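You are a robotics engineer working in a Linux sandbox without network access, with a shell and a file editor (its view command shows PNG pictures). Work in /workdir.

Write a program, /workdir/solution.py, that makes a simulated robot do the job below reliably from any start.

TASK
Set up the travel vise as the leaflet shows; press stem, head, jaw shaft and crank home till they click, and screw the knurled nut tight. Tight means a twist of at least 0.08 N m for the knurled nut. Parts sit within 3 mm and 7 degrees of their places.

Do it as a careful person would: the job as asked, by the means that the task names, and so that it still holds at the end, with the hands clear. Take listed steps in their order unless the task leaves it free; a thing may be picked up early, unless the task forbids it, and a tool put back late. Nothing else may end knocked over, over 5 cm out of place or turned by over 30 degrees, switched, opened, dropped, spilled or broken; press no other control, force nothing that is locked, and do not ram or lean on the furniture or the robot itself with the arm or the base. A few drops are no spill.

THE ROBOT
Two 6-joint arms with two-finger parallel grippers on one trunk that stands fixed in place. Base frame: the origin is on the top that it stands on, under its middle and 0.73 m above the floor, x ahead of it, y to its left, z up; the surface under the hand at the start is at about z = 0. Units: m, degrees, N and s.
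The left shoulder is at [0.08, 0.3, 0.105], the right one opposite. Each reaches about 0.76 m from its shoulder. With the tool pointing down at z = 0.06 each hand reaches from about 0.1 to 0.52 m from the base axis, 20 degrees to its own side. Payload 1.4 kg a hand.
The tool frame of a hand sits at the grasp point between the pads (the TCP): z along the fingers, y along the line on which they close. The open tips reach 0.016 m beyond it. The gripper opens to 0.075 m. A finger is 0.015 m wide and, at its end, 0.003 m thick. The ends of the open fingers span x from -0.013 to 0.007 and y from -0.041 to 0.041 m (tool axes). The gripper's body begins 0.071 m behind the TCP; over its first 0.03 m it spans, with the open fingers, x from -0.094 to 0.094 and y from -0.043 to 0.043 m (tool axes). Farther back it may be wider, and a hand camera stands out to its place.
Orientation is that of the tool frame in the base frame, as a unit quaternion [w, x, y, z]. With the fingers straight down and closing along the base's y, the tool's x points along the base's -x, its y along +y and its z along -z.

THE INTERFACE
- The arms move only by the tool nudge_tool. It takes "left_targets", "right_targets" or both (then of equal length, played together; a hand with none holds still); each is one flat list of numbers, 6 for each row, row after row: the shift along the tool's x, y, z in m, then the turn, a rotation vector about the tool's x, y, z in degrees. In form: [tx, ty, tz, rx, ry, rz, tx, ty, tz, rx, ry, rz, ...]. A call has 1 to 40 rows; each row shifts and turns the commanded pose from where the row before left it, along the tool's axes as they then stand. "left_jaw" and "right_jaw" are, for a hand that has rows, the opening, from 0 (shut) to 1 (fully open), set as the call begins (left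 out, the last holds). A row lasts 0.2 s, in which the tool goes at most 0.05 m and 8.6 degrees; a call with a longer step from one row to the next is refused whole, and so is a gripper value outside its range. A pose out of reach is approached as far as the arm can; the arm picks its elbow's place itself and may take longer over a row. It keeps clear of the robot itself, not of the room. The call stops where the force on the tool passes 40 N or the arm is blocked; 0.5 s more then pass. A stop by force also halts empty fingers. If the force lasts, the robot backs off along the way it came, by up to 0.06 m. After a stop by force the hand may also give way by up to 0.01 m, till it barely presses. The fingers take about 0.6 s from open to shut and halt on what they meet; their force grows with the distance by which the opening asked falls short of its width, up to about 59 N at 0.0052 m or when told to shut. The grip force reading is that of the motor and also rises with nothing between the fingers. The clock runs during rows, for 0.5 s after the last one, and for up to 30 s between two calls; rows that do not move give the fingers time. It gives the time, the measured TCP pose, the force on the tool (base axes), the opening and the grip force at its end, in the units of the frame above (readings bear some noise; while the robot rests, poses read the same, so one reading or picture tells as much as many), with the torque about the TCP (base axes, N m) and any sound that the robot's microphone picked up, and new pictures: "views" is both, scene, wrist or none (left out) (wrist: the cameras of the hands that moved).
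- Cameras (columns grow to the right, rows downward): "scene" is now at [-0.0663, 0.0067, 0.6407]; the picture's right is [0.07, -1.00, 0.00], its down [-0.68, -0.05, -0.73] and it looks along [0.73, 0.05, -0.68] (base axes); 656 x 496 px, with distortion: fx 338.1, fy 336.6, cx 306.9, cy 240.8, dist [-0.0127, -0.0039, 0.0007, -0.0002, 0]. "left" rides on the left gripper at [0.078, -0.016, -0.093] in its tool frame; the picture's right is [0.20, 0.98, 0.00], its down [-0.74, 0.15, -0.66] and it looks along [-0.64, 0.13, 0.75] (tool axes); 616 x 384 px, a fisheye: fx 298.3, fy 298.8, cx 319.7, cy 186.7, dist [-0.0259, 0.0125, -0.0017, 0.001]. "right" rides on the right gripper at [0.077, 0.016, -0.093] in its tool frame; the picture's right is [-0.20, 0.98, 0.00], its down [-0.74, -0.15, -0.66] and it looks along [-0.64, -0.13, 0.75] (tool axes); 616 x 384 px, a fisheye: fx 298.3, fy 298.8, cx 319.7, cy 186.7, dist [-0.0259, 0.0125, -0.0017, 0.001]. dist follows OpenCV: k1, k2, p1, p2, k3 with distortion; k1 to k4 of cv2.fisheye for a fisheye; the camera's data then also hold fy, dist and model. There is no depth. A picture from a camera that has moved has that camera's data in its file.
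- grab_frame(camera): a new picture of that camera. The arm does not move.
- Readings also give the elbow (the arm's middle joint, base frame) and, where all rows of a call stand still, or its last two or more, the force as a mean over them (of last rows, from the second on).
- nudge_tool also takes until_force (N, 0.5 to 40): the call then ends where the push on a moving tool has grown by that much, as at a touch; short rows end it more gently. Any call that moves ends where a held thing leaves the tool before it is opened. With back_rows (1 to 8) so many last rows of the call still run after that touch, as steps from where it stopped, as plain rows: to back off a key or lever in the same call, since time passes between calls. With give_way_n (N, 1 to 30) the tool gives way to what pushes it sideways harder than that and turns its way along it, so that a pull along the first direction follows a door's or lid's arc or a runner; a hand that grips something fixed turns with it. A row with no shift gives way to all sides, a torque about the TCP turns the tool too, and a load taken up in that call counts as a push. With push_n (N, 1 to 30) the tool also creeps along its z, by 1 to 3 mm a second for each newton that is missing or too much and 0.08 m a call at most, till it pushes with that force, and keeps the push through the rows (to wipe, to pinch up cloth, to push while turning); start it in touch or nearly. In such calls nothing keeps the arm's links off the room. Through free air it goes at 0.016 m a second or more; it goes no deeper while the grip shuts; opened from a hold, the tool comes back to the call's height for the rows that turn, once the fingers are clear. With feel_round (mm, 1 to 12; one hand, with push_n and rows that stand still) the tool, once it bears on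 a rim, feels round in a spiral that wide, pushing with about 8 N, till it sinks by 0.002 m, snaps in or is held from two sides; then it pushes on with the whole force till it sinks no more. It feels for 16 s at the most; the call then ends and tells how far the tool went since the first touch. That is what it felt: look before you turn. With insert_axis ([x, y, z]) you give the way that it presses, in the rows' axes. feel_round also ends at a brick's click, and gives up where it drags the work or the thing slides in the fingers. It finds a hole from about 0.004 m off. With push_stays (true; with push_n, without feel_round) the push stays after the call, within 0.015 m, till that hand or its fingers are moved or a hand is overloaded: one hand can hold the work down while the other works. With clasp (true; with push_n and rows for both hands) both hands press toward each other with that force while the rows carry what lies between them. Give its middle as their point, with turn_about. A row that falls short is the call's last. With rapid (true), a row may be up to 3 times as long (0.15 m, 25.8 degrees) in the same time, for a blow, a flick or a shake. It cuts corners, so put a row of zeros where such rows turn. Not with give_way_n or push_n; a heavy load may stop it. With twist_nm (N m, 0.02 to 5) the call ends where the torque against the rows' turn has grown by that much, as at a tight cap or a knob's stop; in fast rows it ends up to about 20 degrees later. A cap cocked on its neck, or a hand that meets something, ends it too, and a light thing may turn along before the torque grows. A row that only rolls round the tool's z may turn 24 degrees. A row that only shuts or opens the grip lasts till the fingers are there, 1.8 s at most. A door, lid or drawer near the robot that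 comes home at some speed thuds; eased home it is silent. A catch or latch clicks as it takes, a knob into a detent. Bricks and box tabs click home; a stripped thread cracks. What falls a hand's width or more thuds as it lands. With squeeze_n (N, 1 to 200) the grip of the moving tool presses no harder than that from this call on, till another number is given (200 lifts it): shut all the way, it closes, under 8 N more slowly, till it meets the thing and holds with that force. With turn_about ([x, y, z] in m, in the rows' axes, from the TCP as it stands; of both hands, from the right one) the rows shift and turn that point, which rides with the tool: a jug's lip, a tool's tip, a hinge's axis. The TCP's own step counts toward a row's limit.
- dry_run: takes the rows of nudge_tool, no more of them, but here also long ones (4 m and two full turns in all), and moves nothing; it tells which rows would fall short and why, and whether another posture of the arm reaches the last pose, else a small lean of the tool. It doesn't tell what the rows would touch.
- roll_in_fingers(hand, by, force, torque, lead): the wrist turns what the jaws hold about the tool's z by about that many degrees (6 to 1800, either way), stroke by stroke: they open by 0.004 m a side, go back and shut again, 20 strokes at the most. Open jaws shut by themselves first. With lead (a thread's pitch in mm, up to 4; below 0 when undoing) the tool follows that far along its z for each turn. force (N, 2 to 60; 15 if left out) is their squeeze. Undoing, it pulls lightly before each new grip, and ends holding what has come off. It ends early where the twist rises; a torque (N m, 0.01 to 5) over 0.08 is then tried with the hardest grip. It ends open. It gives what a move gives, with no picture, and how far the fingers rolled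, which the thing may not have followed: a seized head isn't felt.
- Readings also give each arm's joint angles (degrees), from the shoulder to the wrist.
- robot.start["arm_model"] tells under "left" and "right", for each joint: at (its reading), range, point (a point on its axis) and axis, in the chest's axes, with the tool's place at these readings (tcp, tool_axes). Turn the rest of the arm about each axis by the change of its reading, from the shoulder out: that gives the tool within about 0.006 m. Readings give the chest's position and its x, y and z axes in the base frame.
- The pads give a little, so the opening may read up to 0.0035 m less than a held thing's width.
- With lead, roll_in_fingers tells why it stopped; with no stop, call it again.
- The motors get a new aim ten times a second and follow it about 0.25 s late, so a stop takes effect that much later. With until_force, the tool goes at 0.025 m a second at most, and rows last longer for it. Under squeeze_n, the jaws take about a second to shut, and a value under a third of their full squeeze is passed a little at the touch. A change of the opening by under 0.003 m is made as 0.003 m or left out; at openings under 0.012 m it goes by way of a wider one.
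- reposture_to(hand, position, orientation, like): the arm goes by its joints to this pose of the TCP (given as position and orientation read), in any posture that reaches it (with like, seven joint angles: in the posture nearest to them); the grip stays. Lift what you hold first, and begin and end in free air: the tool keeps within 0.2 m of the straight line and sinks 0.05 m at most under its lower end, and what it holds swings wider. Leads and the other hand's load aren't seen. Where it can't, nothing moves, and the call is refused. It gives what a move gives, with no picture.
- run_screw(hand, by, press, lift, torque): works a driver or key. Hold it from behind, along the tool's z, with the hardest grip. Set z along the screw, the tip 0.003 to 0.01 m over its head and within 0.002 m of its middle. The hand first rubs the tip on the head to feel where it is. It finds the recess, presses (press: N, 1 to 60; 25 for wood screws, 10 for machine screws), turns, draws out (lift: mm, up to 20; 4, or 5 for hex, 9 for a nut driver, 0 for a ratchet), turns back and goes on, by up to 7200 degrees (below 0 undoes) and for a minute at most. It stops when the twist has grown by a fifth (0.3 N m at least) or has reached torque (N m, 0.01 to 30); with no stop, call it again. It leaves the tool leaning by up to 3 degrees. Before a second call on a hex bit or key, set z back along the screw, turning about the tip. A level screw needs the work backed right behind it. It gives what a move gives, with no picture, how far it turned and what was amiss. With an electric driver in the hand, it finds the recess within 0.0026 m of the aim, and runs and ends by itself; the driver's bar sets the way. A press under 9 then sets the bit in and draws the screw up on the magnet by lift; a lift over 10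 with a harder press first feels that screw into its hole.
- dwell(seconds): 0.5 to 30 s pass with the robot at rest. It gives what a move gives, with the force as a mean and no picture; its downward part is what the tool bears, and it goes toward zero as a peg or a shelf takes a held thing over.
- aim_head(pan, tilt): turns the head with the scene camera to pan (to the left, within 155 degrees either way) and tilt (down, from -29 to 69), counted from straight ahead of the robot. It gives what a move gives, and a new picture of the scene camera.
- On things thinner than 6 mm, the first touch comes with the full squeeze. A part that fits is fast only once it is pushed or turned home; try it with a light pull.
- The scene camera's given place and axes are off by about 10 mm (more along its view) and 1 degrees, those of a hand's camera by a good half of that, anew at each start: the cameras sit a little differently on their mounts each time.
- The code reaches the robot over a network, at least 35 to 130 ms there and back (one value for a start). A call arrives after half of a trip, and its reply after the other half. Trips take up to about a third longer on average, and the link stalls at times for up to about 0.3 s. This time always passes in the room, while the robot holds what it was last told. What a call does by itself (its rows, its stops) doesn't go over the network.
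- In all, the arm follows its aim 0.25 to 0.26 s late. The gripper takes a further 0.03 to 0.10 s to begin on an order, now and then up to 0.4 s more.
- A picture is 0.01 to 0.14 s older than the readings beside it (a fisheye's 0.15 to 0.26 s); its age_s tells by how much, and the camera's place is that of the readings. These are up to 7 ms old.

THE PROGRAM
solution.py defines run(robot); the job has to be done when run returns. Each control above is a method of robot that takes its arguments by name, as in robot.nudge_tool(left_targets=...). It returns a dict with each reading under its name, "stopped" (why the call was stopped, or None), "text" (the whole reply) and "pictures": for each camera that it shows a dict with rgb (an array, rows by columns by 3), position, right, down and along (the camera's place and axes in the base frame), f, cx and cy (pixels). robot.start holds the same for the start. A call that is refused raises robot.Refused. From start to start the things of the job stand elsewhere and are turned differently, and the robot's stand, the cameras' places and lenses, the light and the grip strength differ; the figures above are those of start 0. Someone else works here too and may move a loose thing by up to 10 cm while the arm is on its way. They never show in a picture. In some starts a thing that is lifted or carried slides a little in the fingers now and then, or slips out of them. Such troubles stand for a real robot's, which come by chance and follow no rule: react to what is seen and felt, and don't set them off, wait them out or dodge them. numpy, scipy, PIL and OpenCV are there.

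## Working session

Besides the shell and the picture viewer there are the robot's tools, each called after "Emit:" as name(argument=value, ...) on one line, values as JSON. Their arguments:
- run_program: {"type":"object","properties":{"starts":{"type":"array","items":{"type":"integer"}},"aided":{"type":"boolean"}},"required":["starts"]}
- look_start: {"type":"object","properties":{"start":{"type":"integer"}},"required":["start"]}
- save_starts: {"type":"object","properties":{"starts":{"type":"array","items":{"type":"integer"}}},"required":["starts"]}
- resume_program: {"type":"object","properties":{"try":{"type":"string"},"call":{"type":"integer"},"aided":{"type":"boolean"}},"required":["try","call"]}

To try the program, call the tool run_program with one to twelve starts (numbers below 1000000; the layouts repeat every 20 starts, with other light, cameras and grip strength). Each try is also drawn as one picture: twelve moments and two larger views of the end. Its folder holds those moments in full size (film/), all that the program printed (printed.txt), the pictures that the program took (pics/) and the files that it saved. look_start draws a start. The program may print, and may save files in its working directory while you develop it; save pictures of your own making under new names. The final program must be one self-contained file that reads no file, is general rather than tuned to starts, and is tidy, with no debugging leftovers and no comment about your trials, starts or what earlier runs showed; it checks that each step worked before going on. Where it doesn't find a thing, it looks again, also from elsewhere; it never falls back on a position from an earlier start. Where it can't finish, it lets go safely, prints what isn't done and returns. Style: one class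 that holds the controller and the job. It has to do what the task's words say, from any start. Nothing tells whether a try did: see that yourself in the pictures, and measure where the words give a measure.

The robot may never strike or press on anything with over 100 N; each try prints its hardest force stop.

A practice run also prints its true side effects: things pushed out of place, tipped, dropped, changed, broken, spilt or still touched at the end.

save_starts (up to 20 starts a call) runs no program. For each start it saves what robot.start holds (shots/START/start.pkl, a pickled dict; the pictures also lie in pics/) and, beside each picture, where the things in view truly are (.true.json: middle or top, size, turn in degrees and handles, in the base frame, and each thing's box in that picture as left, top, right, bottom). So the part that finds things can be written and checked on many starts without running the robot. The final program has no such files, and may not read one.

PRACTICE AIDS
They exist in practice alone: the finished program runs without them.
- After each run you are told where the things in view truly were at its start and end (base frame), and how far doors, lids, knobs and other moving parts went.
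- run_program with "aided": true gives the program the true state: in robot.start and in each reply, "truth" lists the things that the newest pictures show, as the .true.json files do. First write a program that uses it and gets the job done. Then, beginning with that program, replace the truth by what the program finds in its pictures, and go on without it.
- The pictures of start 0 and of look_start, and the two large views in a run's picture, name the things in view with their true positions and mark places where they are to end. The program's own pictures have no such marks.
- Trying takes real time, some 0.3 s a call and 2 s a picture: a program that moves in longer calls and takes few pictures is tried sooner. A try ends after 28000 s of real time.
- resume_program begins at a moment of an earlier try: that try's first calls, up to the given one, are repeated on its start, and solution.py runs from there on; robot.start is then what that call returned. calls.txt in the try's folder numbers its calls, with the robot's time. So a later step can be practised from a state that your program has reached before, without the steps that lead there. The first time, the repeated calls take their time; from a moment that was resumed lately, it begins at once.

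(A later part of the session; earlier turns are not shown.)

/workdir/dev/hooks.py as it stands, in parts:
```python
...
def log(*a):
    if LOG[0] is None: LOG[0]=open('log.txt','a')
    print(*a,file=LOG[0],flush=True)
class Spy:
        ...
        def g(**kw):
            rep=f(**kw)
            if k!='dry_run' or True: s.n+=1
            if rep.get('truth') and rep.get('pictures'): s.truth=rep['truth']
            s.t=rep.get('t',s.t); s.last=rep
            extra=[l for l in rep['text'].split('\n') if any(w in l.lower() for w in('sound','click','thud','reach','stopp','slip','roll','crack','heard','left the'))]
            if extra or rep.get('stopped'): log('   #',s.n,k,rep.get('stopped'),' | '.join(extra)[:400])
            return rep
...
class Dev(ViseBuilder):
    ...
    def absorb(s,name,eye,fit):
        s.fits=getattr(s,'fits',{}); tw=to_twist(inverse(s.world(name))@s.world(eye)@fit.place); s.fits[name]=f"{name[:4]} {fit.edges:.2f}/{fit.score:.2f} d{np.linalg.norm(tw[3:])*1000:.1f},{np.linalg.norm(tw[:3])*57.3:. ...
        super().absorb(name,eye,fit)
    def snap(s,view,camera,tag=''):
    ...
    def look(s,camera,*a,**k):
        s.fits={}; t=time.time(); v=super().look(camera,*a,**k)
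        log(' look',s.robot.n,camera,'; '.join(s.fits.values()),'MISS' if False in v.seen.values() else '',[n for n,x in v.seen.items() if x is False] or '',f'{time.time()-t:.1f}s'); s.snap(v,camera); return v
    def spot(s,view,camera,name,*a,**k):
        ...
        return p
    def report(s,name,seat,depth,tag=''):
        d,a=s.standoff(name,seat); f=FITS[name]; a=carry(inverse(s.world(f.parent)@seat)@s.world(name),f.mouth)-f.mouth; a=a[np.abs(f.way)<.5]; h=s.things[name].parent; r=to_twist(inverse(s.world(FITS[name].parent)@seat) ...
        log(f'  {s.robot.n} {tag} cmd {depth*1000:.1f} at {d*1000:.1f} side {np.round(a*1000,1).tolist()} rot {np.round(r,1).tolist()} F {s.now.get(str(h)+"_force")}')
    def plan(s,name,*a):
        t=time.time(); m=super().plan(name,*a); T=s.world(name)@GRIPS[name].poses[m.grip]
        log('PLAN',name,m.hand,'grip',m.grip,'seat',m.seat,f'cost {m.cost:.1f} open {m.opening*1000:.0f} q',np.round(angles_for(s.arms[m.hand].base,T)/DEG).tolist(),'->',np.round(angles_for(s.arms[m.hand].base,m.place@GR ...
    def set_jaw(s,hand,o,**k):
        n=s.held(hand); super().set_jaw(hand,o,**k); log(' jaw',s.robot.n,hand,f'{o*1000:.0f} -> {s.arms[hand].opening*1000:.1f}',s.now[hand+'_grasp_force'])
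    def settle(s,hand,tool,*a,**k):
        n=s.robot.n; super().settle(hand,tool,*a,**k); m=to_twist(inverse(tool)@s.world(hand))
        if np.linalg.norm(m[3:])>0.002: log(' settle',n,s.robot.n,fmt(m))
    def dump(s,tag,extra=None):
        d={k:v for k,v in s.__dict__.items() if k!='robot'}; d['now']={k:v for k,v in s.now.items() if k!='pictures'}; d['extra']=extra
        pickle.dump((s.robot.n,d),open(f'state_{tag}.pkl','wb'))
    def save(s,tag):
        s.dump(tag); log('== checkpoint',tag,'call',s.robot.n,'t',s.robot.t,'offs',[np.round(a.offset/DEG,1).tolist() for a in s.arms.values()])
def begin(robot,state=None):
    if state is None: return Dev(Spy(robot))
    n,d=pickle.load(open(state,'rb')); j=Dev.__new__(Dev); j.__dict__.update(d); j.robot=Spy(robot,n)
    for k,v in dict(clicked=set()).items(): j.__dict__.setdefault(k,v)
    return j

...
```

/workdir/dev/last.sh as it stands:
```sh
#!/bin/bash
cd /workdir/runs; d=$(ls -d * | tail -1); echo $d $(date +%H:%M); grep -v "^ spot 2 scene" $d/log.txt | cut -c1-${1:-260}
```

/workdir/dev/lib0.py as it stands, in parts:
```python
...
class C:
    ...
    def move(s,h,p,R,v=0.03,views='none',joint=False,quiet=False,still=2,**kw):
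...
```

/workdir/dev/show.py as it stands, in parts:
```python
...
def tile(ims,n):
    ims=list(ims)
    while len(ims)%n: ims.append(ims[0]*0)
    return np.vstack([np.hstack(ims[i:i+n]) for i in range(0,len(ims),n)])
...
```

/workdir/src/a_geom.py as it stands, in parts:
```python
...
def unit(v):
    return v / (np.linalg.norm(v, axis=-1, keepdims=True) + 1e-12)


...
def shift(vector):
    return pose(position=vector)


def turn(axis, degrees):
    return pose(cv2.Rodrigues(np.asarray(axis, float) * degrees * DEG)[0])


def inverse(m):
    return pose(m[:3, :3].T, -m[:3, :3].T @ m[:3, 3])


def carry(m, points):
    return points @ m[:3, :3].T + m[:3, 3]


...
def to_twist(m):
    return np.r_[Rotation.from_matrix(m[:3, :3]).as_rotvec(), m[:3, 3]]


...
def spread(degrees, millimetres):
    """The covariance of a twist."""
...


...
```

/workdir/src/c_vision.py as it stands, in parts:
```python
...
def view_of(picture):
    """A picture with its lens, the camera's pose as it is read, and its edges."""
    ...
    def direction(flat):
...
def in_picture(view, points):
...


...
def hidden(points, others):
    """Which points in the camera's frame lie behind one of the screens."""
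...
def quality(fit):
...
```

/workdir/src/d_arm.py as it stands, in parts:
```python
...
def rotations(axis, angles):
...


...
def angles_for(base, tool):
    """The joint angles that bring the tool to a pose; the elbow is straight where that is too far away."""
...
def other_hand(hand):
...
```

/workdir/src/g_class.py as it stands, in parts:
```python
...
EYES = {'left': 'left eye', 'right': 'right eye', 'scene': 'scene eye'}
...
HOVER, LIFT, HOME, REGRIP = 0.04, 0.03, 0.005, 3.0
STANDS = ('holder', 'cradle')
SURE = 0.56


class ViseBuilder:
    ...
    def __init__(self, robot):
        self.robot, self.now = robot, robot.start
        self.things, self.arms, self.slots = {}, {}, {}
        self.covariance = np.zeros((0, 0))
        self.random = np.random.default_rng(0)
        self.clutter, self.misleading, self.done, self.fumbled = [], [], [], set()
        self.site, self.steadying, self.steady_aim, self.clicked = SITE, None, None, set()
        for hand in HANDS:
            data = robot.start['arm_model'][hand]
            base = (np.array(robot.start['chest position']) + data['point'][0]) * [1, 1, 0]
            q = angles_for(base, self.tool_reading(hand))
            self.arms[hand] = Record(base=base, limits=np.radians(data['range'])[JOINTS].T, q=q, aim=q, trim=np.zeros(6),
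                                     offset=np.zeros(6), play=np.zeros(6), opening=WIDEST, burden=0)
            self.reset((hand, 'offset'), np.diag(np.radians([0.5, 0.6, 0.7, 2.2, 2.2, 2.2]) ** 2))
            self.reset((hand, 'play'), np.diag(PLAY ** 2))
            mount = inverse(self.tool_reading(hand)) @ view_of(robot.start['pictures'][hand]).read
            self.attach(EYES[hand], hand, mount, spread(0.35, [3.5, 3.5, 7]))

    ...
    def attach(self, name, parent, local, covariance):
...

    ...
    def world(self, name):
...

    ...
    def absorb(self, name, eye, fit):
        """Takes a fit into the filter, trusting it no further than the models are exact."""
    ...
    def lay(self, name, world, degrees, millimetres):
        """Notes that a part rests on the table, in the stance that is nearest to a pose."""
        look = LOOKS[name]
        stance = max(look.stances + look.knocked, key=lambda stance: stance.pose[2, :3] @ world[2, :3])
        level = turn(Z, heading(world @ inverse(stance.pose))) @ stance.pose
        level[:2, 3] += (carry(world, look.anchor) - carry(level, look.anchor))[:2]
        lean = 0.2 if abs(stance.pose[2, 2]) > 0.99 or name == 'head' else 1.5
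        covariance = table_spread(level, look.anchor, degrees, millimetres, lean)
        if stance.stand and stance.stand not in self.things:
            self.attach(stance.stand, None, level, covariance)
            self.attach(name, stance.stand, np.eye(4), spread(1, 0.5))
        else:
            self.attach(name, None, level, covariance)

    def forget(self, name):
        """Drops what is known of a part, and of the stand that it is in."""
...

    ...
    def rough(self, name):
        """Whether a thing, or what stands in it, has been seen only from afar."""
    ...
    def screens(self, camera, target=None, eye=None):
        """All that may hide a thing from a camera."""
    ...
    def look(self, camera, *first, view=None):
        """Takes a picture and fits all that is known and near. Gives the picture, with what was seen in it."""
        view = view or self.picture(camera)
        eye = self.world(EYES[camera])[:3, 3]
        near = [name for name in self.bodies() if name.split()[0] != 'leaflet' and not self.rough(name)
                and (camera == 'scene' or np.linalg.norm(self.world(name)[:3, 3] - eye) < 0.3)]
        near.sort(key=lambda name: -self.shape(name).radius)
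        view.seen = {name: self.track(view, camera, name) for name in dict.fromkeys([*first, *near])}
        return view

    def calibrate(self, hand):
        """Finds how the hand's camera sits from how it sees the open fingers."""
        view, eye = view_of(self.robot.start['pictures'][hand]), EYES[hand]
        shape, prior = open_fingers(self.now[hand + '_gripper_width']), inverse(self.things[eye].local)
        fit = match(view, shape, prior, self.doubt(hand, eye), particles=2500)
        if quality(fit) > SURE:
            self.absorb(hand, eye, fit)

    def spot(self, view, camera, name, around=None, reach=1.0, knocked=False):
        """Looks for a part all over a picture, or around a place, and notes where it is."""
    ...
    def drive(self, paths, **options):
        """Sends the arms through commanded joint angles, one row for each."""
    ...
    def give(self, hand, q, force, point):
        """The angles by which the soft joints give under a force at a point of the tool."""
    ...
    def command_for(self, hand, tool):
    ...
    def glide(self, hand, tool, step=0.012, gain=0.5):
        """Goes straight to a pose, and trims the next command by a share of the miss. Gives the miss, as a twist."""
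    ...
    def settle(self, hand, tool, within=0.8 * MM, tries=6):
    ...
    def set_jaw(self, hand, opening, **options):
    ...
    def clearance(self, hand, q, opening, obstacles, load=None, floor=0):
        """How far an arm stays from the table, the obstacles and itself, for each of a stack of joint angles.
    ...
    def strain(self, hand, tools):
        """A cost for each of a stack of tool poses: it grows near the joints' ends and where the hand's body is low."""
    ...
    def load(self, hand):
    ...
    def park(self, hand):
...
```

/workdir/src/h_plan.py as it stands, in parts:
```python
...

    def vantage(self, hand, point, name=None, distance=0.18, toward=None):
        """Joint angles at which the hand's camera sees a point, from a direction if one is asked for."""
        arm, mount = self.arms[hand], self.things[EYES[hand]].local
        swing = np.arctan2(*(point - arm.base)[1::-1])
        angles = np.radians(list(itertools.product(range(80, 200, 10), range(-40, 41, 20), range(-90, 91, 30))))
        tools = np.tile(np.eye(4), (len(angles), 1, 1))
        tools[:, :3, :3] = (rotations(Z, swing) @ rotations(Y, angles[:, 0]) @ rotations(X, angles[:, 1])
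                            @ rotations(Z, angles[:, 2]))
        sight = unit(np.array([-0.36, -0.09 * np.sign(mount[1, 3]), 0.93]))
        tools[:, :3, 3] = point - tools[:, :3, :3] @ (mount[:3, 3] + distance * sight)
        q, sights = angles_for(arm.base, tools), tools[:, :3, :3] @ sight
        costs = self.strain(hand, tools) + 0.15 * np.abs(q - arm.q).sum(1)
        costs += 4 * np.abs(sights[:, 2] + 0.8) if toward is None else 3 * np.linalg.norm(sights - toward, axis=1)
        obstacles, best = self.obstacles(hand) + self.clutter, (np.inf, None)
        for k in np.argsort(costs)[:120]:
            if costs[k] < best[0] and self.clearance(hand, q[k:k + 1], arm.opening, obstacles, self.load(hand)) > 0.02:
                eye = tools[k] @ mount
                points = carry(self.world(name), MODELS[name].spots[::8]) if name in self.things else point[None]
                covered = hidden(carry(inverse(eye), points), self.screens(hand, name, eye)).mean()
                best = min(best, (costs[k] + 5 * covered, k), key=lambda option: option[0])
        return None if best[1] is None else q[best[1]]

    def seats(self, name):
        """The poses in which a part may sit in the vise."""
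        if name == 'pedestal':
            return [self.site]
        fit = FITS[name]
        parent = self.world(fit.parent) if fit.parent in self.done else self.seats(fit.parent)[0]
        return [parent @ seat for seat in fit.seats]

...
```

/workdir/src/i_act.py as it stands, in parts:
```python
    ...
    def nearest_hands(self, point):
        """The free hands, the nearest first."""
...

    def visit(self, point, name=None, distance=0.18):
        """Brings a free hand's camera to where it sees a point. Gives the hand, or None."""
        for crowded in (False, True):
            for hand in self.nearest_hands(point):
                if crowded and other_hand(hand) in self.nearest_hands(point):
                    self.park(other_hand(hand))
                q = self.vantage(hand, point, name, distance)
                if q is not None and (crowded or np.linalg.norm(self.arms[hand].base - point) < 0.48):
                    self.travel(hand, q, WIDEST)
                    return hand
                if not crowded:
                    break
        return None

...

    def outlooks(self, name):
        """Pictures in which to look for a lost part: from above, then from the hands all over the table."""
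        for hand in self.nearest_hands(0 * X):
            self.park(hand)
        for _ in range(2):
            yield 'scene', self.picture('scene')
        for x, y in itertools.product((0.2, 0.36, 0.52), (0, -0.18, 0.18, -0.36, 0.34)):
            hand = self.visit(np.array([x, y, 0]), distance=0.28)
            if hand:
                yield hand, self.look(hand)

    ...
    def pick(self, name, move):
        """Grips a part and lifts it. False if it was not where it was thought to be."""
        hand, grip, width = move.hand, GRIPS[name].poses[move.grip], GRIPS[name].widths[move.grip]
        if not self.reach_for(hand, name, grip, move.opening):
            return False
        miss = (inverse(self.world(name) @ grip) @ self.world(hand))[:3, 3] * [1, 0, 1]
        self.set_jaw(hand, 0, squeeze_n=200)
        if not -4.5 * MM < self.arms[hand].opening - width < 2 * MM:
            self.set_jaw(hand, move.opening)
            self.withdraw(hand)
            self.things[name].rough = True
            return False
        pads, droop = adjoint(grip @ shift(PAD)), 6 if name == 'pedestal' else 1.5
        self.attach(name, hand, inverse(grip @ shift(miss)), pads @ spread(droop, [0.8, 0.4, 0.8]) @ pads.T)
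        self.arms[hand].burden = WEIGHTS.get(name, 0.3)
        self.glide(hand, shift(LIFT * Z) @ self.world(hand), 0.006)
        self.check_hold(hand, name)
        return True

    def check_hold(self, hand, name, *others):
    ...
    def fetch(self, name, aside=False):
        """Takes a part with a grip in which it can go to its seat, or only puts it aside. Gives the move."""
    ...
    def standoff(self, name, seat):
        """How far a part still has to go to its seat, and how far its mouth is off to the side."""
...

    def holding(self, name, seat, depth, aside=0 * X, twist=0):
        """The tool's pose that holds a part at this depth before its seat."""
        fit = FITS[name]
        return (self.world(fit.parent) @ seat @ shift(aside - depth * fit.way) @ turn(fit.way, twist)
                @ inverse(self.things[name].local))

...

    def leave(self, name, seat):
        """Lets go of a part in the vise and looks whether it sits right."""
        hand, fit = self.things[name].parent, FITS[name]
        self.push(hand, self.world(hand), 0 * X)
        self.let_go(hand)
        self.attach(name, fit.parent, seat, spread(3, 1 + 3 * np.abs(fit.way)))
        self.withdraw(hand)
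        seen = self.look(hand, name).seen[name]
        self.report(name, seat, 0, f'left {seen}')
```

View /workdir/v/a.jpg

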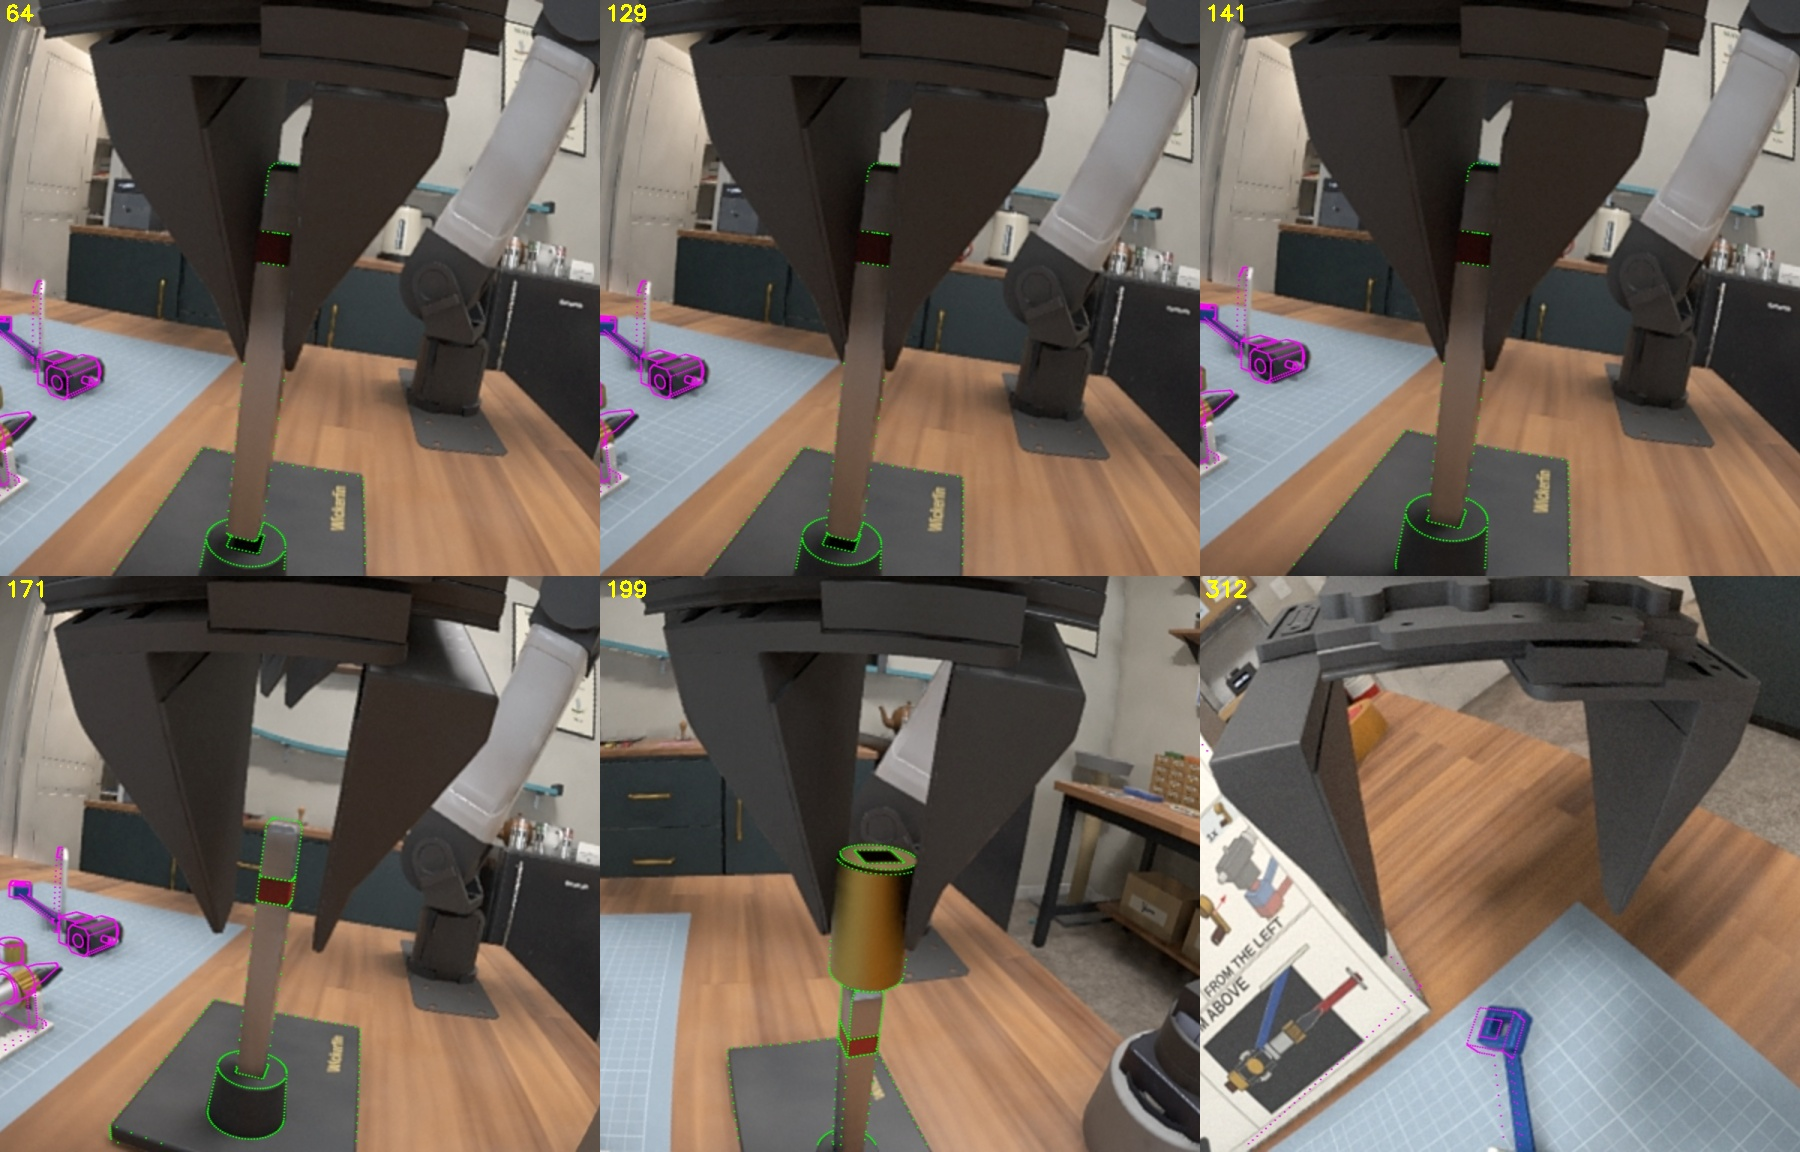

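```bash
cd /workdir; python - <<'E'
import re
s=open('src/h_plan.py').read()
a=s.index("    def vantage("); b=s.index("    def seats(")
s=s[:a]+'''    def vantage(self, hand, points, name=None, distance=0.18, across=None):
        """Joint angles at which the hand's camera sees points: from above, or from the side and across a direction."""
        arm, mount, middle = self.arms[hand], self.things[EYES[hand]].local, points.mean(0)
        swing = np.arctan2(*(middle - arm.base)[1::-1])
        angles = np.radians(list(itertools.product(range(80, 200, 10), range(-60, 61, 15), range(-90, 91, 30))))
        tools = np.tile(np.eye(4), (len(angles), 1, 1))
        tools[:, :3, :3] = (rotations(Z, swing) @ rotations(Y, angles[:, 0]) @ rotations(X, angles[:, 1])
                            @ rotations(Z, angles[:, 2]))
        sight = unit(np.array([-0.38, -0.09 * np.sign(mount[1, 3]), 0.92]))
        tools[:, :3, 3] = middle - tools[:, :3, :3] @ (mount[:3, 3] + distance * sight)
        q, sights = angles_for(arm.base, tools), tools[:, :3, :3] @ sight
        costs = self.strain(hand, tools) + 0.15 * np.abs(q - arm.q).sum(1)
        if across is None:
            costs += 4 * np.abs(sights[:, 2] + 0.8)
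        else:
            costs += 4 * np.abs(sights[:, 2] + 0.45) + 4 * (unit(sights[:, :2]) @ unit(across[:2])) ** 2
        obstacles, best = self.obstacles(hand) + self.clutter, (np.inf, None)
        for k in np.argsort(costs)[:150]:
            if costs[k] < best[0] and self.clearance(hand, q[k:k + 1], arm.opening, obstacles, self.load(hand)) > 0.02:
                eye = tools[k] @ mount
                seen = carry(inverse(eye), points)
                lost = hidden(seen, self.screens(hand, name, eye)) | ~in_picture(arm.lens, seen)
                best = min(best, (costs[k] + 6 * lost.mean(), k), key=lambda option: option[0])
        return None if best[1] is None else q[best[1]]

'''+s[b:]
open('src/h_plan.py','w').write(s)

s=open('src/g_class.py').read()
s=s.replace('''            self.arms[hand] = Record(base=base, limits=np.radians(data['range'])[JOINTS].T, q=q, aim=q, trim=np.zeros(6),
                                     offset=np.zeros(6), play=np.zeros(6), opening=WIDEST, burden=0)
''','''            lens = view_of(robot.start['pictures'][hand])
            self.arms[hand] = Record(base=base, limits=np.radians(data['range'])[JOINTS].T, q=q, aim=q, trim=np.zeros(6),
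                                     offset=np.zeros(6), play=np.zeros(6), opening=WIDEST, burden=0, lens=lens)
''')
s=s.replace("@ view_of(robot.start['pictures'][hand]).read","@ lens.read").replace("view, eye = view_of(self.robot.start['pictures'][hand]), EYES[hand]","view, eye = self.arms[hand].lens, EYES[hand]")
s=s.replace("if name.split()[0] != 'leaflet' and not self.rough(name)","if name in LOOKS and not self.rough(name)")
s=s.replace("self.steadying","self.helper").replace("4 * MM if self.helper else 15 * MM","15 * MM if self.steady_aim is None else 4 * MM")
s=s.replace("np.eye(4), spread(1, 0.5))","np.eye(4), spread(0.4, 0.5))")
open('src/g_class.py','w').write(s)

s=open('src/i_act.py').read()
s=s.replace("self.steadying","self.helper")
a=s.index("    def visit("); b=s.index("    def outlooks(")
s=s[:a]+'''    def visit(self, points, name=None, distance=0.18):
        """Brings a free hand's camera to where it sees points. Gives the hand, or None."""
        hands = self.nearest_hands(points.mean(0))
        for attempt, hand in enumerate(hands[:1] + hands):
            if attempt and other_hand(hand) in hands:
                self.park(other_hand(hand))
            q = self.vantage(hand, points, name, distance)
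            if q is not None:
                self.travel(hand, q, WIDEST)
                return hand
        return None

    def confirm(self, name, knocked=False):
        """Looks closely at the place where a part is thought to be."""
        shape, point = MODELS[name], carry(self.world(name), LOOKS[name].anchor)
        hand = self.visit(carry(self.world(name), shape.spots[::6]), name, 0.16 + shape.radius)
        if hand and self.spot(self.look(hand), hand, name, point, 0.1 if name == 'pedestal' else 0.06, knocked):
            self.things[name].rough = False
            return True
        self.misleading.append((name, point))
        self.forget(name)
        return False

'''+s[b:]
s=s.replace("self.visit(np.array([x, y, 0]), distance","self.visit(np.array([[x, y, 0]]), distance")
a=s.index("    def holding("); b=s.index("    def leave(")
s=s[:a]+'''    def holding(self, name, seat, depth, aside=0 * X, wiggle=0):
        """The tool's pose that holds a part at this depth before its seat; wiggles tip and turn it about its mouth."""
        fit = FITS[name]
        tip = turn(turn(fit.way, 145 * wiggle)[:3, :3] @ Y, 2 * (wiggle > 0)) @ turn(fit.way, (0, 2, -2)[wiggle % 3])
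        return (self.world(fit.parent) @ seat @ shift(fit.mouth + aside - depth * fit.way) @ tip @ shift(-fit.mouth)
                @ inverse(self.things[name].local))

    def push(self, hand, tool, force, rows=2):
        """Holds a pose and pushes with a force at the pads; a hand that steadies the vise pushes back."""
        aims = {hand: self.command_for(hand, tool) + self.give(hand, self.angles(hand), force, PAD)}
        if self.steady_aim is not None:
            aims[self.helper] = self.steady_aim + self.give(self.helper, self.angles(self.helper), -force, PAD)
        rows = max(rows, *(int(np.abs(aim - self.arms[h].aim).max() / (3 * DEG)) + 1 for h, aim in aims.items()))
        self.drive({h: np.linspace(self.arms[h].aim, aim, rows + 1)[1:] for h, aim in aims.items()})

    def feed(self, name, seat, until, step, patience, aside=0 * X):
        """Moves a held part on toward its seat. Where it catches, the push grows to some newtons and it is wiggled."""
        hand, fit = self.things[name].parent, FITS[name]
        way = (self.world(fit.parent) @ seat)[:3, :3] @ fit.way
        force, stalls, depth = 0, 0, self.standoff(name, seat)[0]
        while depth > until and stalls < (2 if depth < HOME else patience):
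            self.push(hand, self.holding(name, seat, depth - step, aside, max(stalls - 2, 0)), force * way)
            now = self.standoff(name, seat)[0]
            if depth - now > 0.8 * MM:
                depth, stalls, force = now, 0, max(force - 0.5, 0)
            else:
                stalls, force = stalls + 1, min(force + 1, patience - 1)
        return depth

    def watch(self, name, seat):
        """Brings the free hand's camera to where it sees a held part and its place from the side."""
        hand, fit = self.things[name].parent, FITS[name]
        mouth = carry(self.world(fit.parent) @ seat, fit.mouth - fit.travel * fit.way)
        points = mouth + 0.014 * np.array([Z, -Z, Z / 2, -Z / 2, X / 2, -X / 2, Y / 2, -Y / 2])
        q = self.vantage(other_hand(hand), points, None, 0.22, mouth - self.world(EYES[hand])[:3, 3])
        if q is not None:
            self.travel(other_hand(hand), q, WIDEST)
            self.helper = other_hand(hand)

    def align(self, name, seat, aside):
        """Brings a held part in line with its place, a little short of it."""
        hand, travel = self.things[name].parent, FITS[name].travel
        for distance in (0.012, 0.005, 0.005, 0.005):
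            self.settle(hand, self.holding(name, seat, travel + distance))
            before = self.holding(name, seat, travel)
            self.check_hold(hand, name)
            if self.helper:
                self.look(self.helper)
            if distance < 0.01 and gap(before, self.holding(name, seat, travel))[0] < 0.6 * MM:
                break
        self.settle(hand, self.holding(name, seat, travel + 0.004, aside), 0.6 * MM)
        for distance in (3, 2, 1, 0):
            self.glide(hand, self.holding(name, seat, travel + distance * MM, aside), gain=0.4)

    def engage(self, name, seat):
        """Starts a held part into its place; after a miss it looks anew and aims a little to the side."""
        hand, fit = self.things[name].parent, FITS[name]
        for k in range(8):
            aside = (k > 1) * 1.3 * MM * turn(fit.way, 120 * k + 60 * (k > 4))[:3, :3] @ Y
            self.align(name, seat, aside)
            self.feed(name, seat, fit.travel - 5 * MM, 2.5 * MM, 5, aside)
            self.check_hold(hand, name)
            depth, off = self.standoff(name, seat)
            if depth < fit.travel - 3 * MM and off < 3 * MM:
                return
            self.push(hand, self.holding(name, seat, fit.travel + 0.006), 0 * X)
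        raise RuntimeError(f'the {name} did not go in')

    def press(self, name, seat):
        """Pushes a part home with a growing force, until it clicks."""
        hand, fit = self.things[name].parent, FITS[name]
        way, depth = (self.world(fit.parent) @ seat)[:3, :3] @ fit.way, self.standoff(name, seat)[0]
        for k, force in enumerate(range(6, 35, 2)):
            depth = max(min(depth, self.standoff(name, seat)[0] + force * FLEX), 0)
            self.push(hand, self.holding(name, seat, depth - 2 * MM, wiggle=max(k - 4, 0)), force * way, 3)
            if name in self.clicked:
                break
        self.push(hand, self.holding(name, seat, 0), (force + 2) * way, 3)
        self.push(hand, self.holding(name, seat, 0 if name in self.clicked else depth), 0 * X, 5)
        if name not in self.clicked:
            raise RuntimeError(f'the {name} did not click')

    def insert(self, name, move):
        hand, fit = move.hand, FITS[name]
        seat = fit.seats[move.seat]
        self.travel(hand, self.holding(name, seat, fit.travel + 0.012))
        self.watch(name, seat)
        self.engage(name, seat)
        if self.helper:
            self.park(self.helper)
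            self.helper = None
        depth = self.feed(name, seat, 0, 5 * MM, 4 if fit.force else 10)
        if fit.force:
            self.press(name, seat)
        elif depth > HOME:
            raise RuntimeError(f'the {name} jammed')
        self.leave(name, seat)

'''+s[b:]
s=s.replace("        self.attach(name, hand, inverse(grip @ shift(miss)), pads @ spread(droop, [0.8, 0.4, 0.8]) @ pads.T)","        self.attach(name, hand, inverse(grip @ shift(miss)), pads @ spread(droop, [0.8, 0.4, 0.8]) @ pads.T)")
open('src/i_act.py','w').write(s)
s=open('src/g_class.py').read()
s=s.replace("SURE = 0.56\n","FLEX, SURE = 0.25 * MM, 0.56\n")
open('src/g_class.py','w').write(s)

s=open('dev/hooks.py').read()
a=s.index("    def report("); b=s.index("    def plan(")
s=s[:a]+'''    def report(s,name,seat,depth,tag=''):
        d,a=s.standoff(name,seat); f=FITS[name]; a=carry(inverse(s.world(f.parent)@seat)@s.world(name),f.mouth)-f.mouth; a=a[np.abs(f.way)<.5]; r=to_twist(inverse(s.world(f.parent)@seat)@s.world(name))[:3]/DEG
        log(f'  {s.robot.n} {tag} at {d*1000:.1f} side {np.round(a*1000,1).tolist()} rot {np.round(r,1).tolist()}')
    trace=None
    def push(s,hand,tool,force,*a):
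        super().push(hand,tool,force,*a)
        if s.trace: s.trace.append(f'{s.standoff(*s.trace[0])[0]*1000:.1f}'+(f'/{np.linalg.norm(force):.0f}N' if np.linalg.norm(force)>.4 else ''))
    def traced(s,f,name,seat,*a):
        s.trace=[(name,seat)]
        try: return f(name,seat,*a)
        finally:
            t=s.trace[1:]; s.trace=None; s.report(name,seat,0,f.__name__+' '+' '.join(t if len(t)<14 or f.__name__=='press' else t[:3]+['..']+t[-9:]))
    def feed(s,*a): return s.traced(super().feed,*a)
    def press(s,*a): return s.traced(super().press,*a)
'''+s[b:]
s=s.replace("log(' look',s.robot.n,camera,","log(' look',s.robot.n,camera[0],").replace(" if x is False] or '',f'{time.time()-t:.1f}s')"," if x is False] or '')")
s=s.replace("f\"{name[:4]} {fit.edges:.2f}/{fit.score:.2f} d{np.linalg.norm(tw[3:])*1000:.1f},{np.linalg.norm(tw[:3])*57.3:.1f}\"\n        super().absorb(name,eye,fit)","f\"{name[:4]} {quality(fit)*100:.0f}\"; b=inverse(s.world(eye))@s.world(name)@shift(s.shape(name).middle if name not in HANDS else 0*X)\n        super().absorb(name,eye,fit); g=gap(b,inverse(s.world(eye))@s.world(name)@shift(s.shape(name).middle if name not in HANDS else 0*X))\n        if g[0]>.0005 or g[1]>.7: s.fits[name]+=f' d{g[0]*1000:.1f},{g[1]:.1f}'")
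s=s.replace("super().set_jaw(hand,o,**k); log(","super().set_jaw(hand,o,**k)\n        if o==0: log(")
s=s.replace("    for k,v in dict(clicked=set()).items(): j.__dict__.setdefault(k,v)\n","    for k,v in dict(helper=None).items(): j.__dict__.setdefault(k,v)\n    for h,a in j.arms.items():\n        if not hasattr(a,'lens'): a.lens=view_of(pickle.load(open('/workdir/shots/0/start.pkl','rb'))['pictures'][h])\n")
s=s.replace("d['extra']=extra\n","d['extra']=extra\n        for a in s.arms.values(): a.lens=Record(**{k:getattr(a.lens,k) for k in('focal','centre','dist','fisheye','size')}) if s.robot.n>2 else a.lens\n")
open('dev/hooks.py','w').write(s)
E
cat > /workdir/solution.py <<'E'
import sys; sys.path.insert(0,'/workdir/dev')
from hooks import *
def run(robot):
    j=begin(robot,'/workdir/runs/017_start0/state_rest.pkl')
    try:
        for name in ('screen','head'):
            m=j.fetch(name); j.move=m; j.save(name+'held')
            j.insert(name,m); j.done.append(name); j.save(name)
    except Exception:
        import traceback; log(traceback.format_exc())
E
```

```text
(no output)
```

Emit:
resume_program(try="runs/017_start0", call=310)

```text
start 0: the program ran to its end; ended at 326 s after 0 calls; force stops 0; side effects: none; picture: runs/018_start0/film.png
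truly, at the start (base frame, m): vise pedestal middle [0.458, -0.019, 0.016], turned -177.0 degrees; brass sleeve middle [0.467, 0.079, 0.018], turned -114.0 degrees; bobbin rest middle [0.292, 0.137, 0.023], turned 70.0 degrees; sight screen middle [0.45, -0.23, 0.033], turned 129.0 degrees; square stem middle [0.485, 0.17, 0.06], turned -90.0 degrees; vise head middle [0.345, -0.186, 0.011], turned -93.0 degrees; jaw shaft middle [0.305, -0.03, 0.024], turned 90.0 degrees; rotary crank middle [0.421, 0.211, 0.008], turned 131.0 degrees; knurled nut middle [0.373, -0.12, 0.007], turned -169.0 degrees; sun gear middle [0.39, 0.315, 0.021], turned -80.0 degrees; crank knob middle [0.318, 0.312, 0.01], turned -90.0 degrees; planet gear middle [0.475, 0.325, 0.006], turned -67.0 degrees; planet gear middle [0.405, 0.39, 0.006], turned -44.0 degrees; crank arm middle [0.314, 0.397, 0.009], turned -102.0 degrees; planet gear middle [0.485, 0.405, 0.006], turned -90.0 degrees; pin cap middle [0.303, 0.49, 0.006], turned -90.0 degrees
truly, at the end (base frame, m): vise pedestal middle [0.179, -0.073, 0.016], turned -88.0 degrees; brass sleeve middle [0.178, -0.038, 0.05], turned -178.0 degrees; bobbin rest middle [0.179, -0.102, 0.089], turned -88.0 degrees; sight screen middle [0.45, -0.23, 0.033], turned 129.0 degrees; square stem middle [0.178, -0.038, 0.066], turned -178.0 degrees; vise head middle [0.345, -0.186, 0.011], turned -93.0 degrees; jaw shaft middle [0.305, -0.03, 0.024], turned 90.0 degrees; knurled nut middle [0.373, -0.12, 0.007], turned -169.0 degrees; crank knob middle [0.318, 0.312, 0.01], turned -90.0 degrees
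```

```bash
/workdir/dev/last.sh 200
```

```text
018_start0 23:58
Traceback (most recent call last):
  File "solution.py", line 7, in run
    m=j.fetch(name); j.move=m; j.save(name+'held')
  File "/tmp/src_1977584148.py", line 1541, in fetch
    self.find(name)
    ~~~~~~~~~^^^^^^
  File "/tmp/src_1977584148.py", line 1458, in find
    if name in self.things and (not self.things[name].rough or self.confirm(name, knocked)):
                                                               ~~~~~~~~~~~~^^^^^^^^^^^^^^^
  File "/tmp/src_1977584148.py", line 1436, in confirm
    hand = self.visit(carry(self.world(name), shape.spots[::6]), name, 0.16 + shape.radius)
  File "/tmp/src_1977584148.py", line 1427, in visit
    q = self.vantage(hand, points, name, distance)
  File "/tmp/src_1977584148.py", line 1286, in vantage
    obstacles, best = self.obstacles(hand) + self.clutter, (np.inf, None)
                      ~~~~~~~~~~~~~~^^^^^^
  File "/tmp/src_1977584148.py", line 1154, in obstacles
    found += [(solids, place, 15 * MM if self.steady_aim is None else 4 * MM) for solids, place in self.arm_solids(other)]
                                         ^^^^^^^^^^^^^^^
AttributeError: 'Dev' object has no attribute 'steady_aim'
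```

```bash
cd /workdir; ls; wc -l src/* dev/*.py
```

```text
dev
pics
runs
shots
solution.py
src
start0
v
   184 src/a_geom.py
    86 src/b_models.py
   259 src/c_vision.py
    60 src/d_arm.py
   120 src/e_find.py
   101 src/f_grips.py
   448 src/g_class.py
   154 src/h_plan.py
   253 src/i_act.py
    35 dev/cam.py
    33 dev/col.py
    56 dev/dims.py
    25 dev/env.py
    33 dev/fing.py
    36 dev/grid.py
    95 dev/hooks.py
    33 dev/kin.py
    38 dev/lib0.py
    15 dev/m.py
     9 dev/shots.py
     6 dev/show.py
    21 dev/t1.py
    23 dev/t10.py
    32 dev/t11.py
     8 dev/t12.py
     6 dev/t13.py
    14 dev/t2.py
    47 dev/t3.py
    22 dev/t4.py
    47 dev/t5.py
    67 dev/t6.py
    16 dev/t7.py
    22 dev/t8.py
    19 dev/t9.py
  2423 total
```

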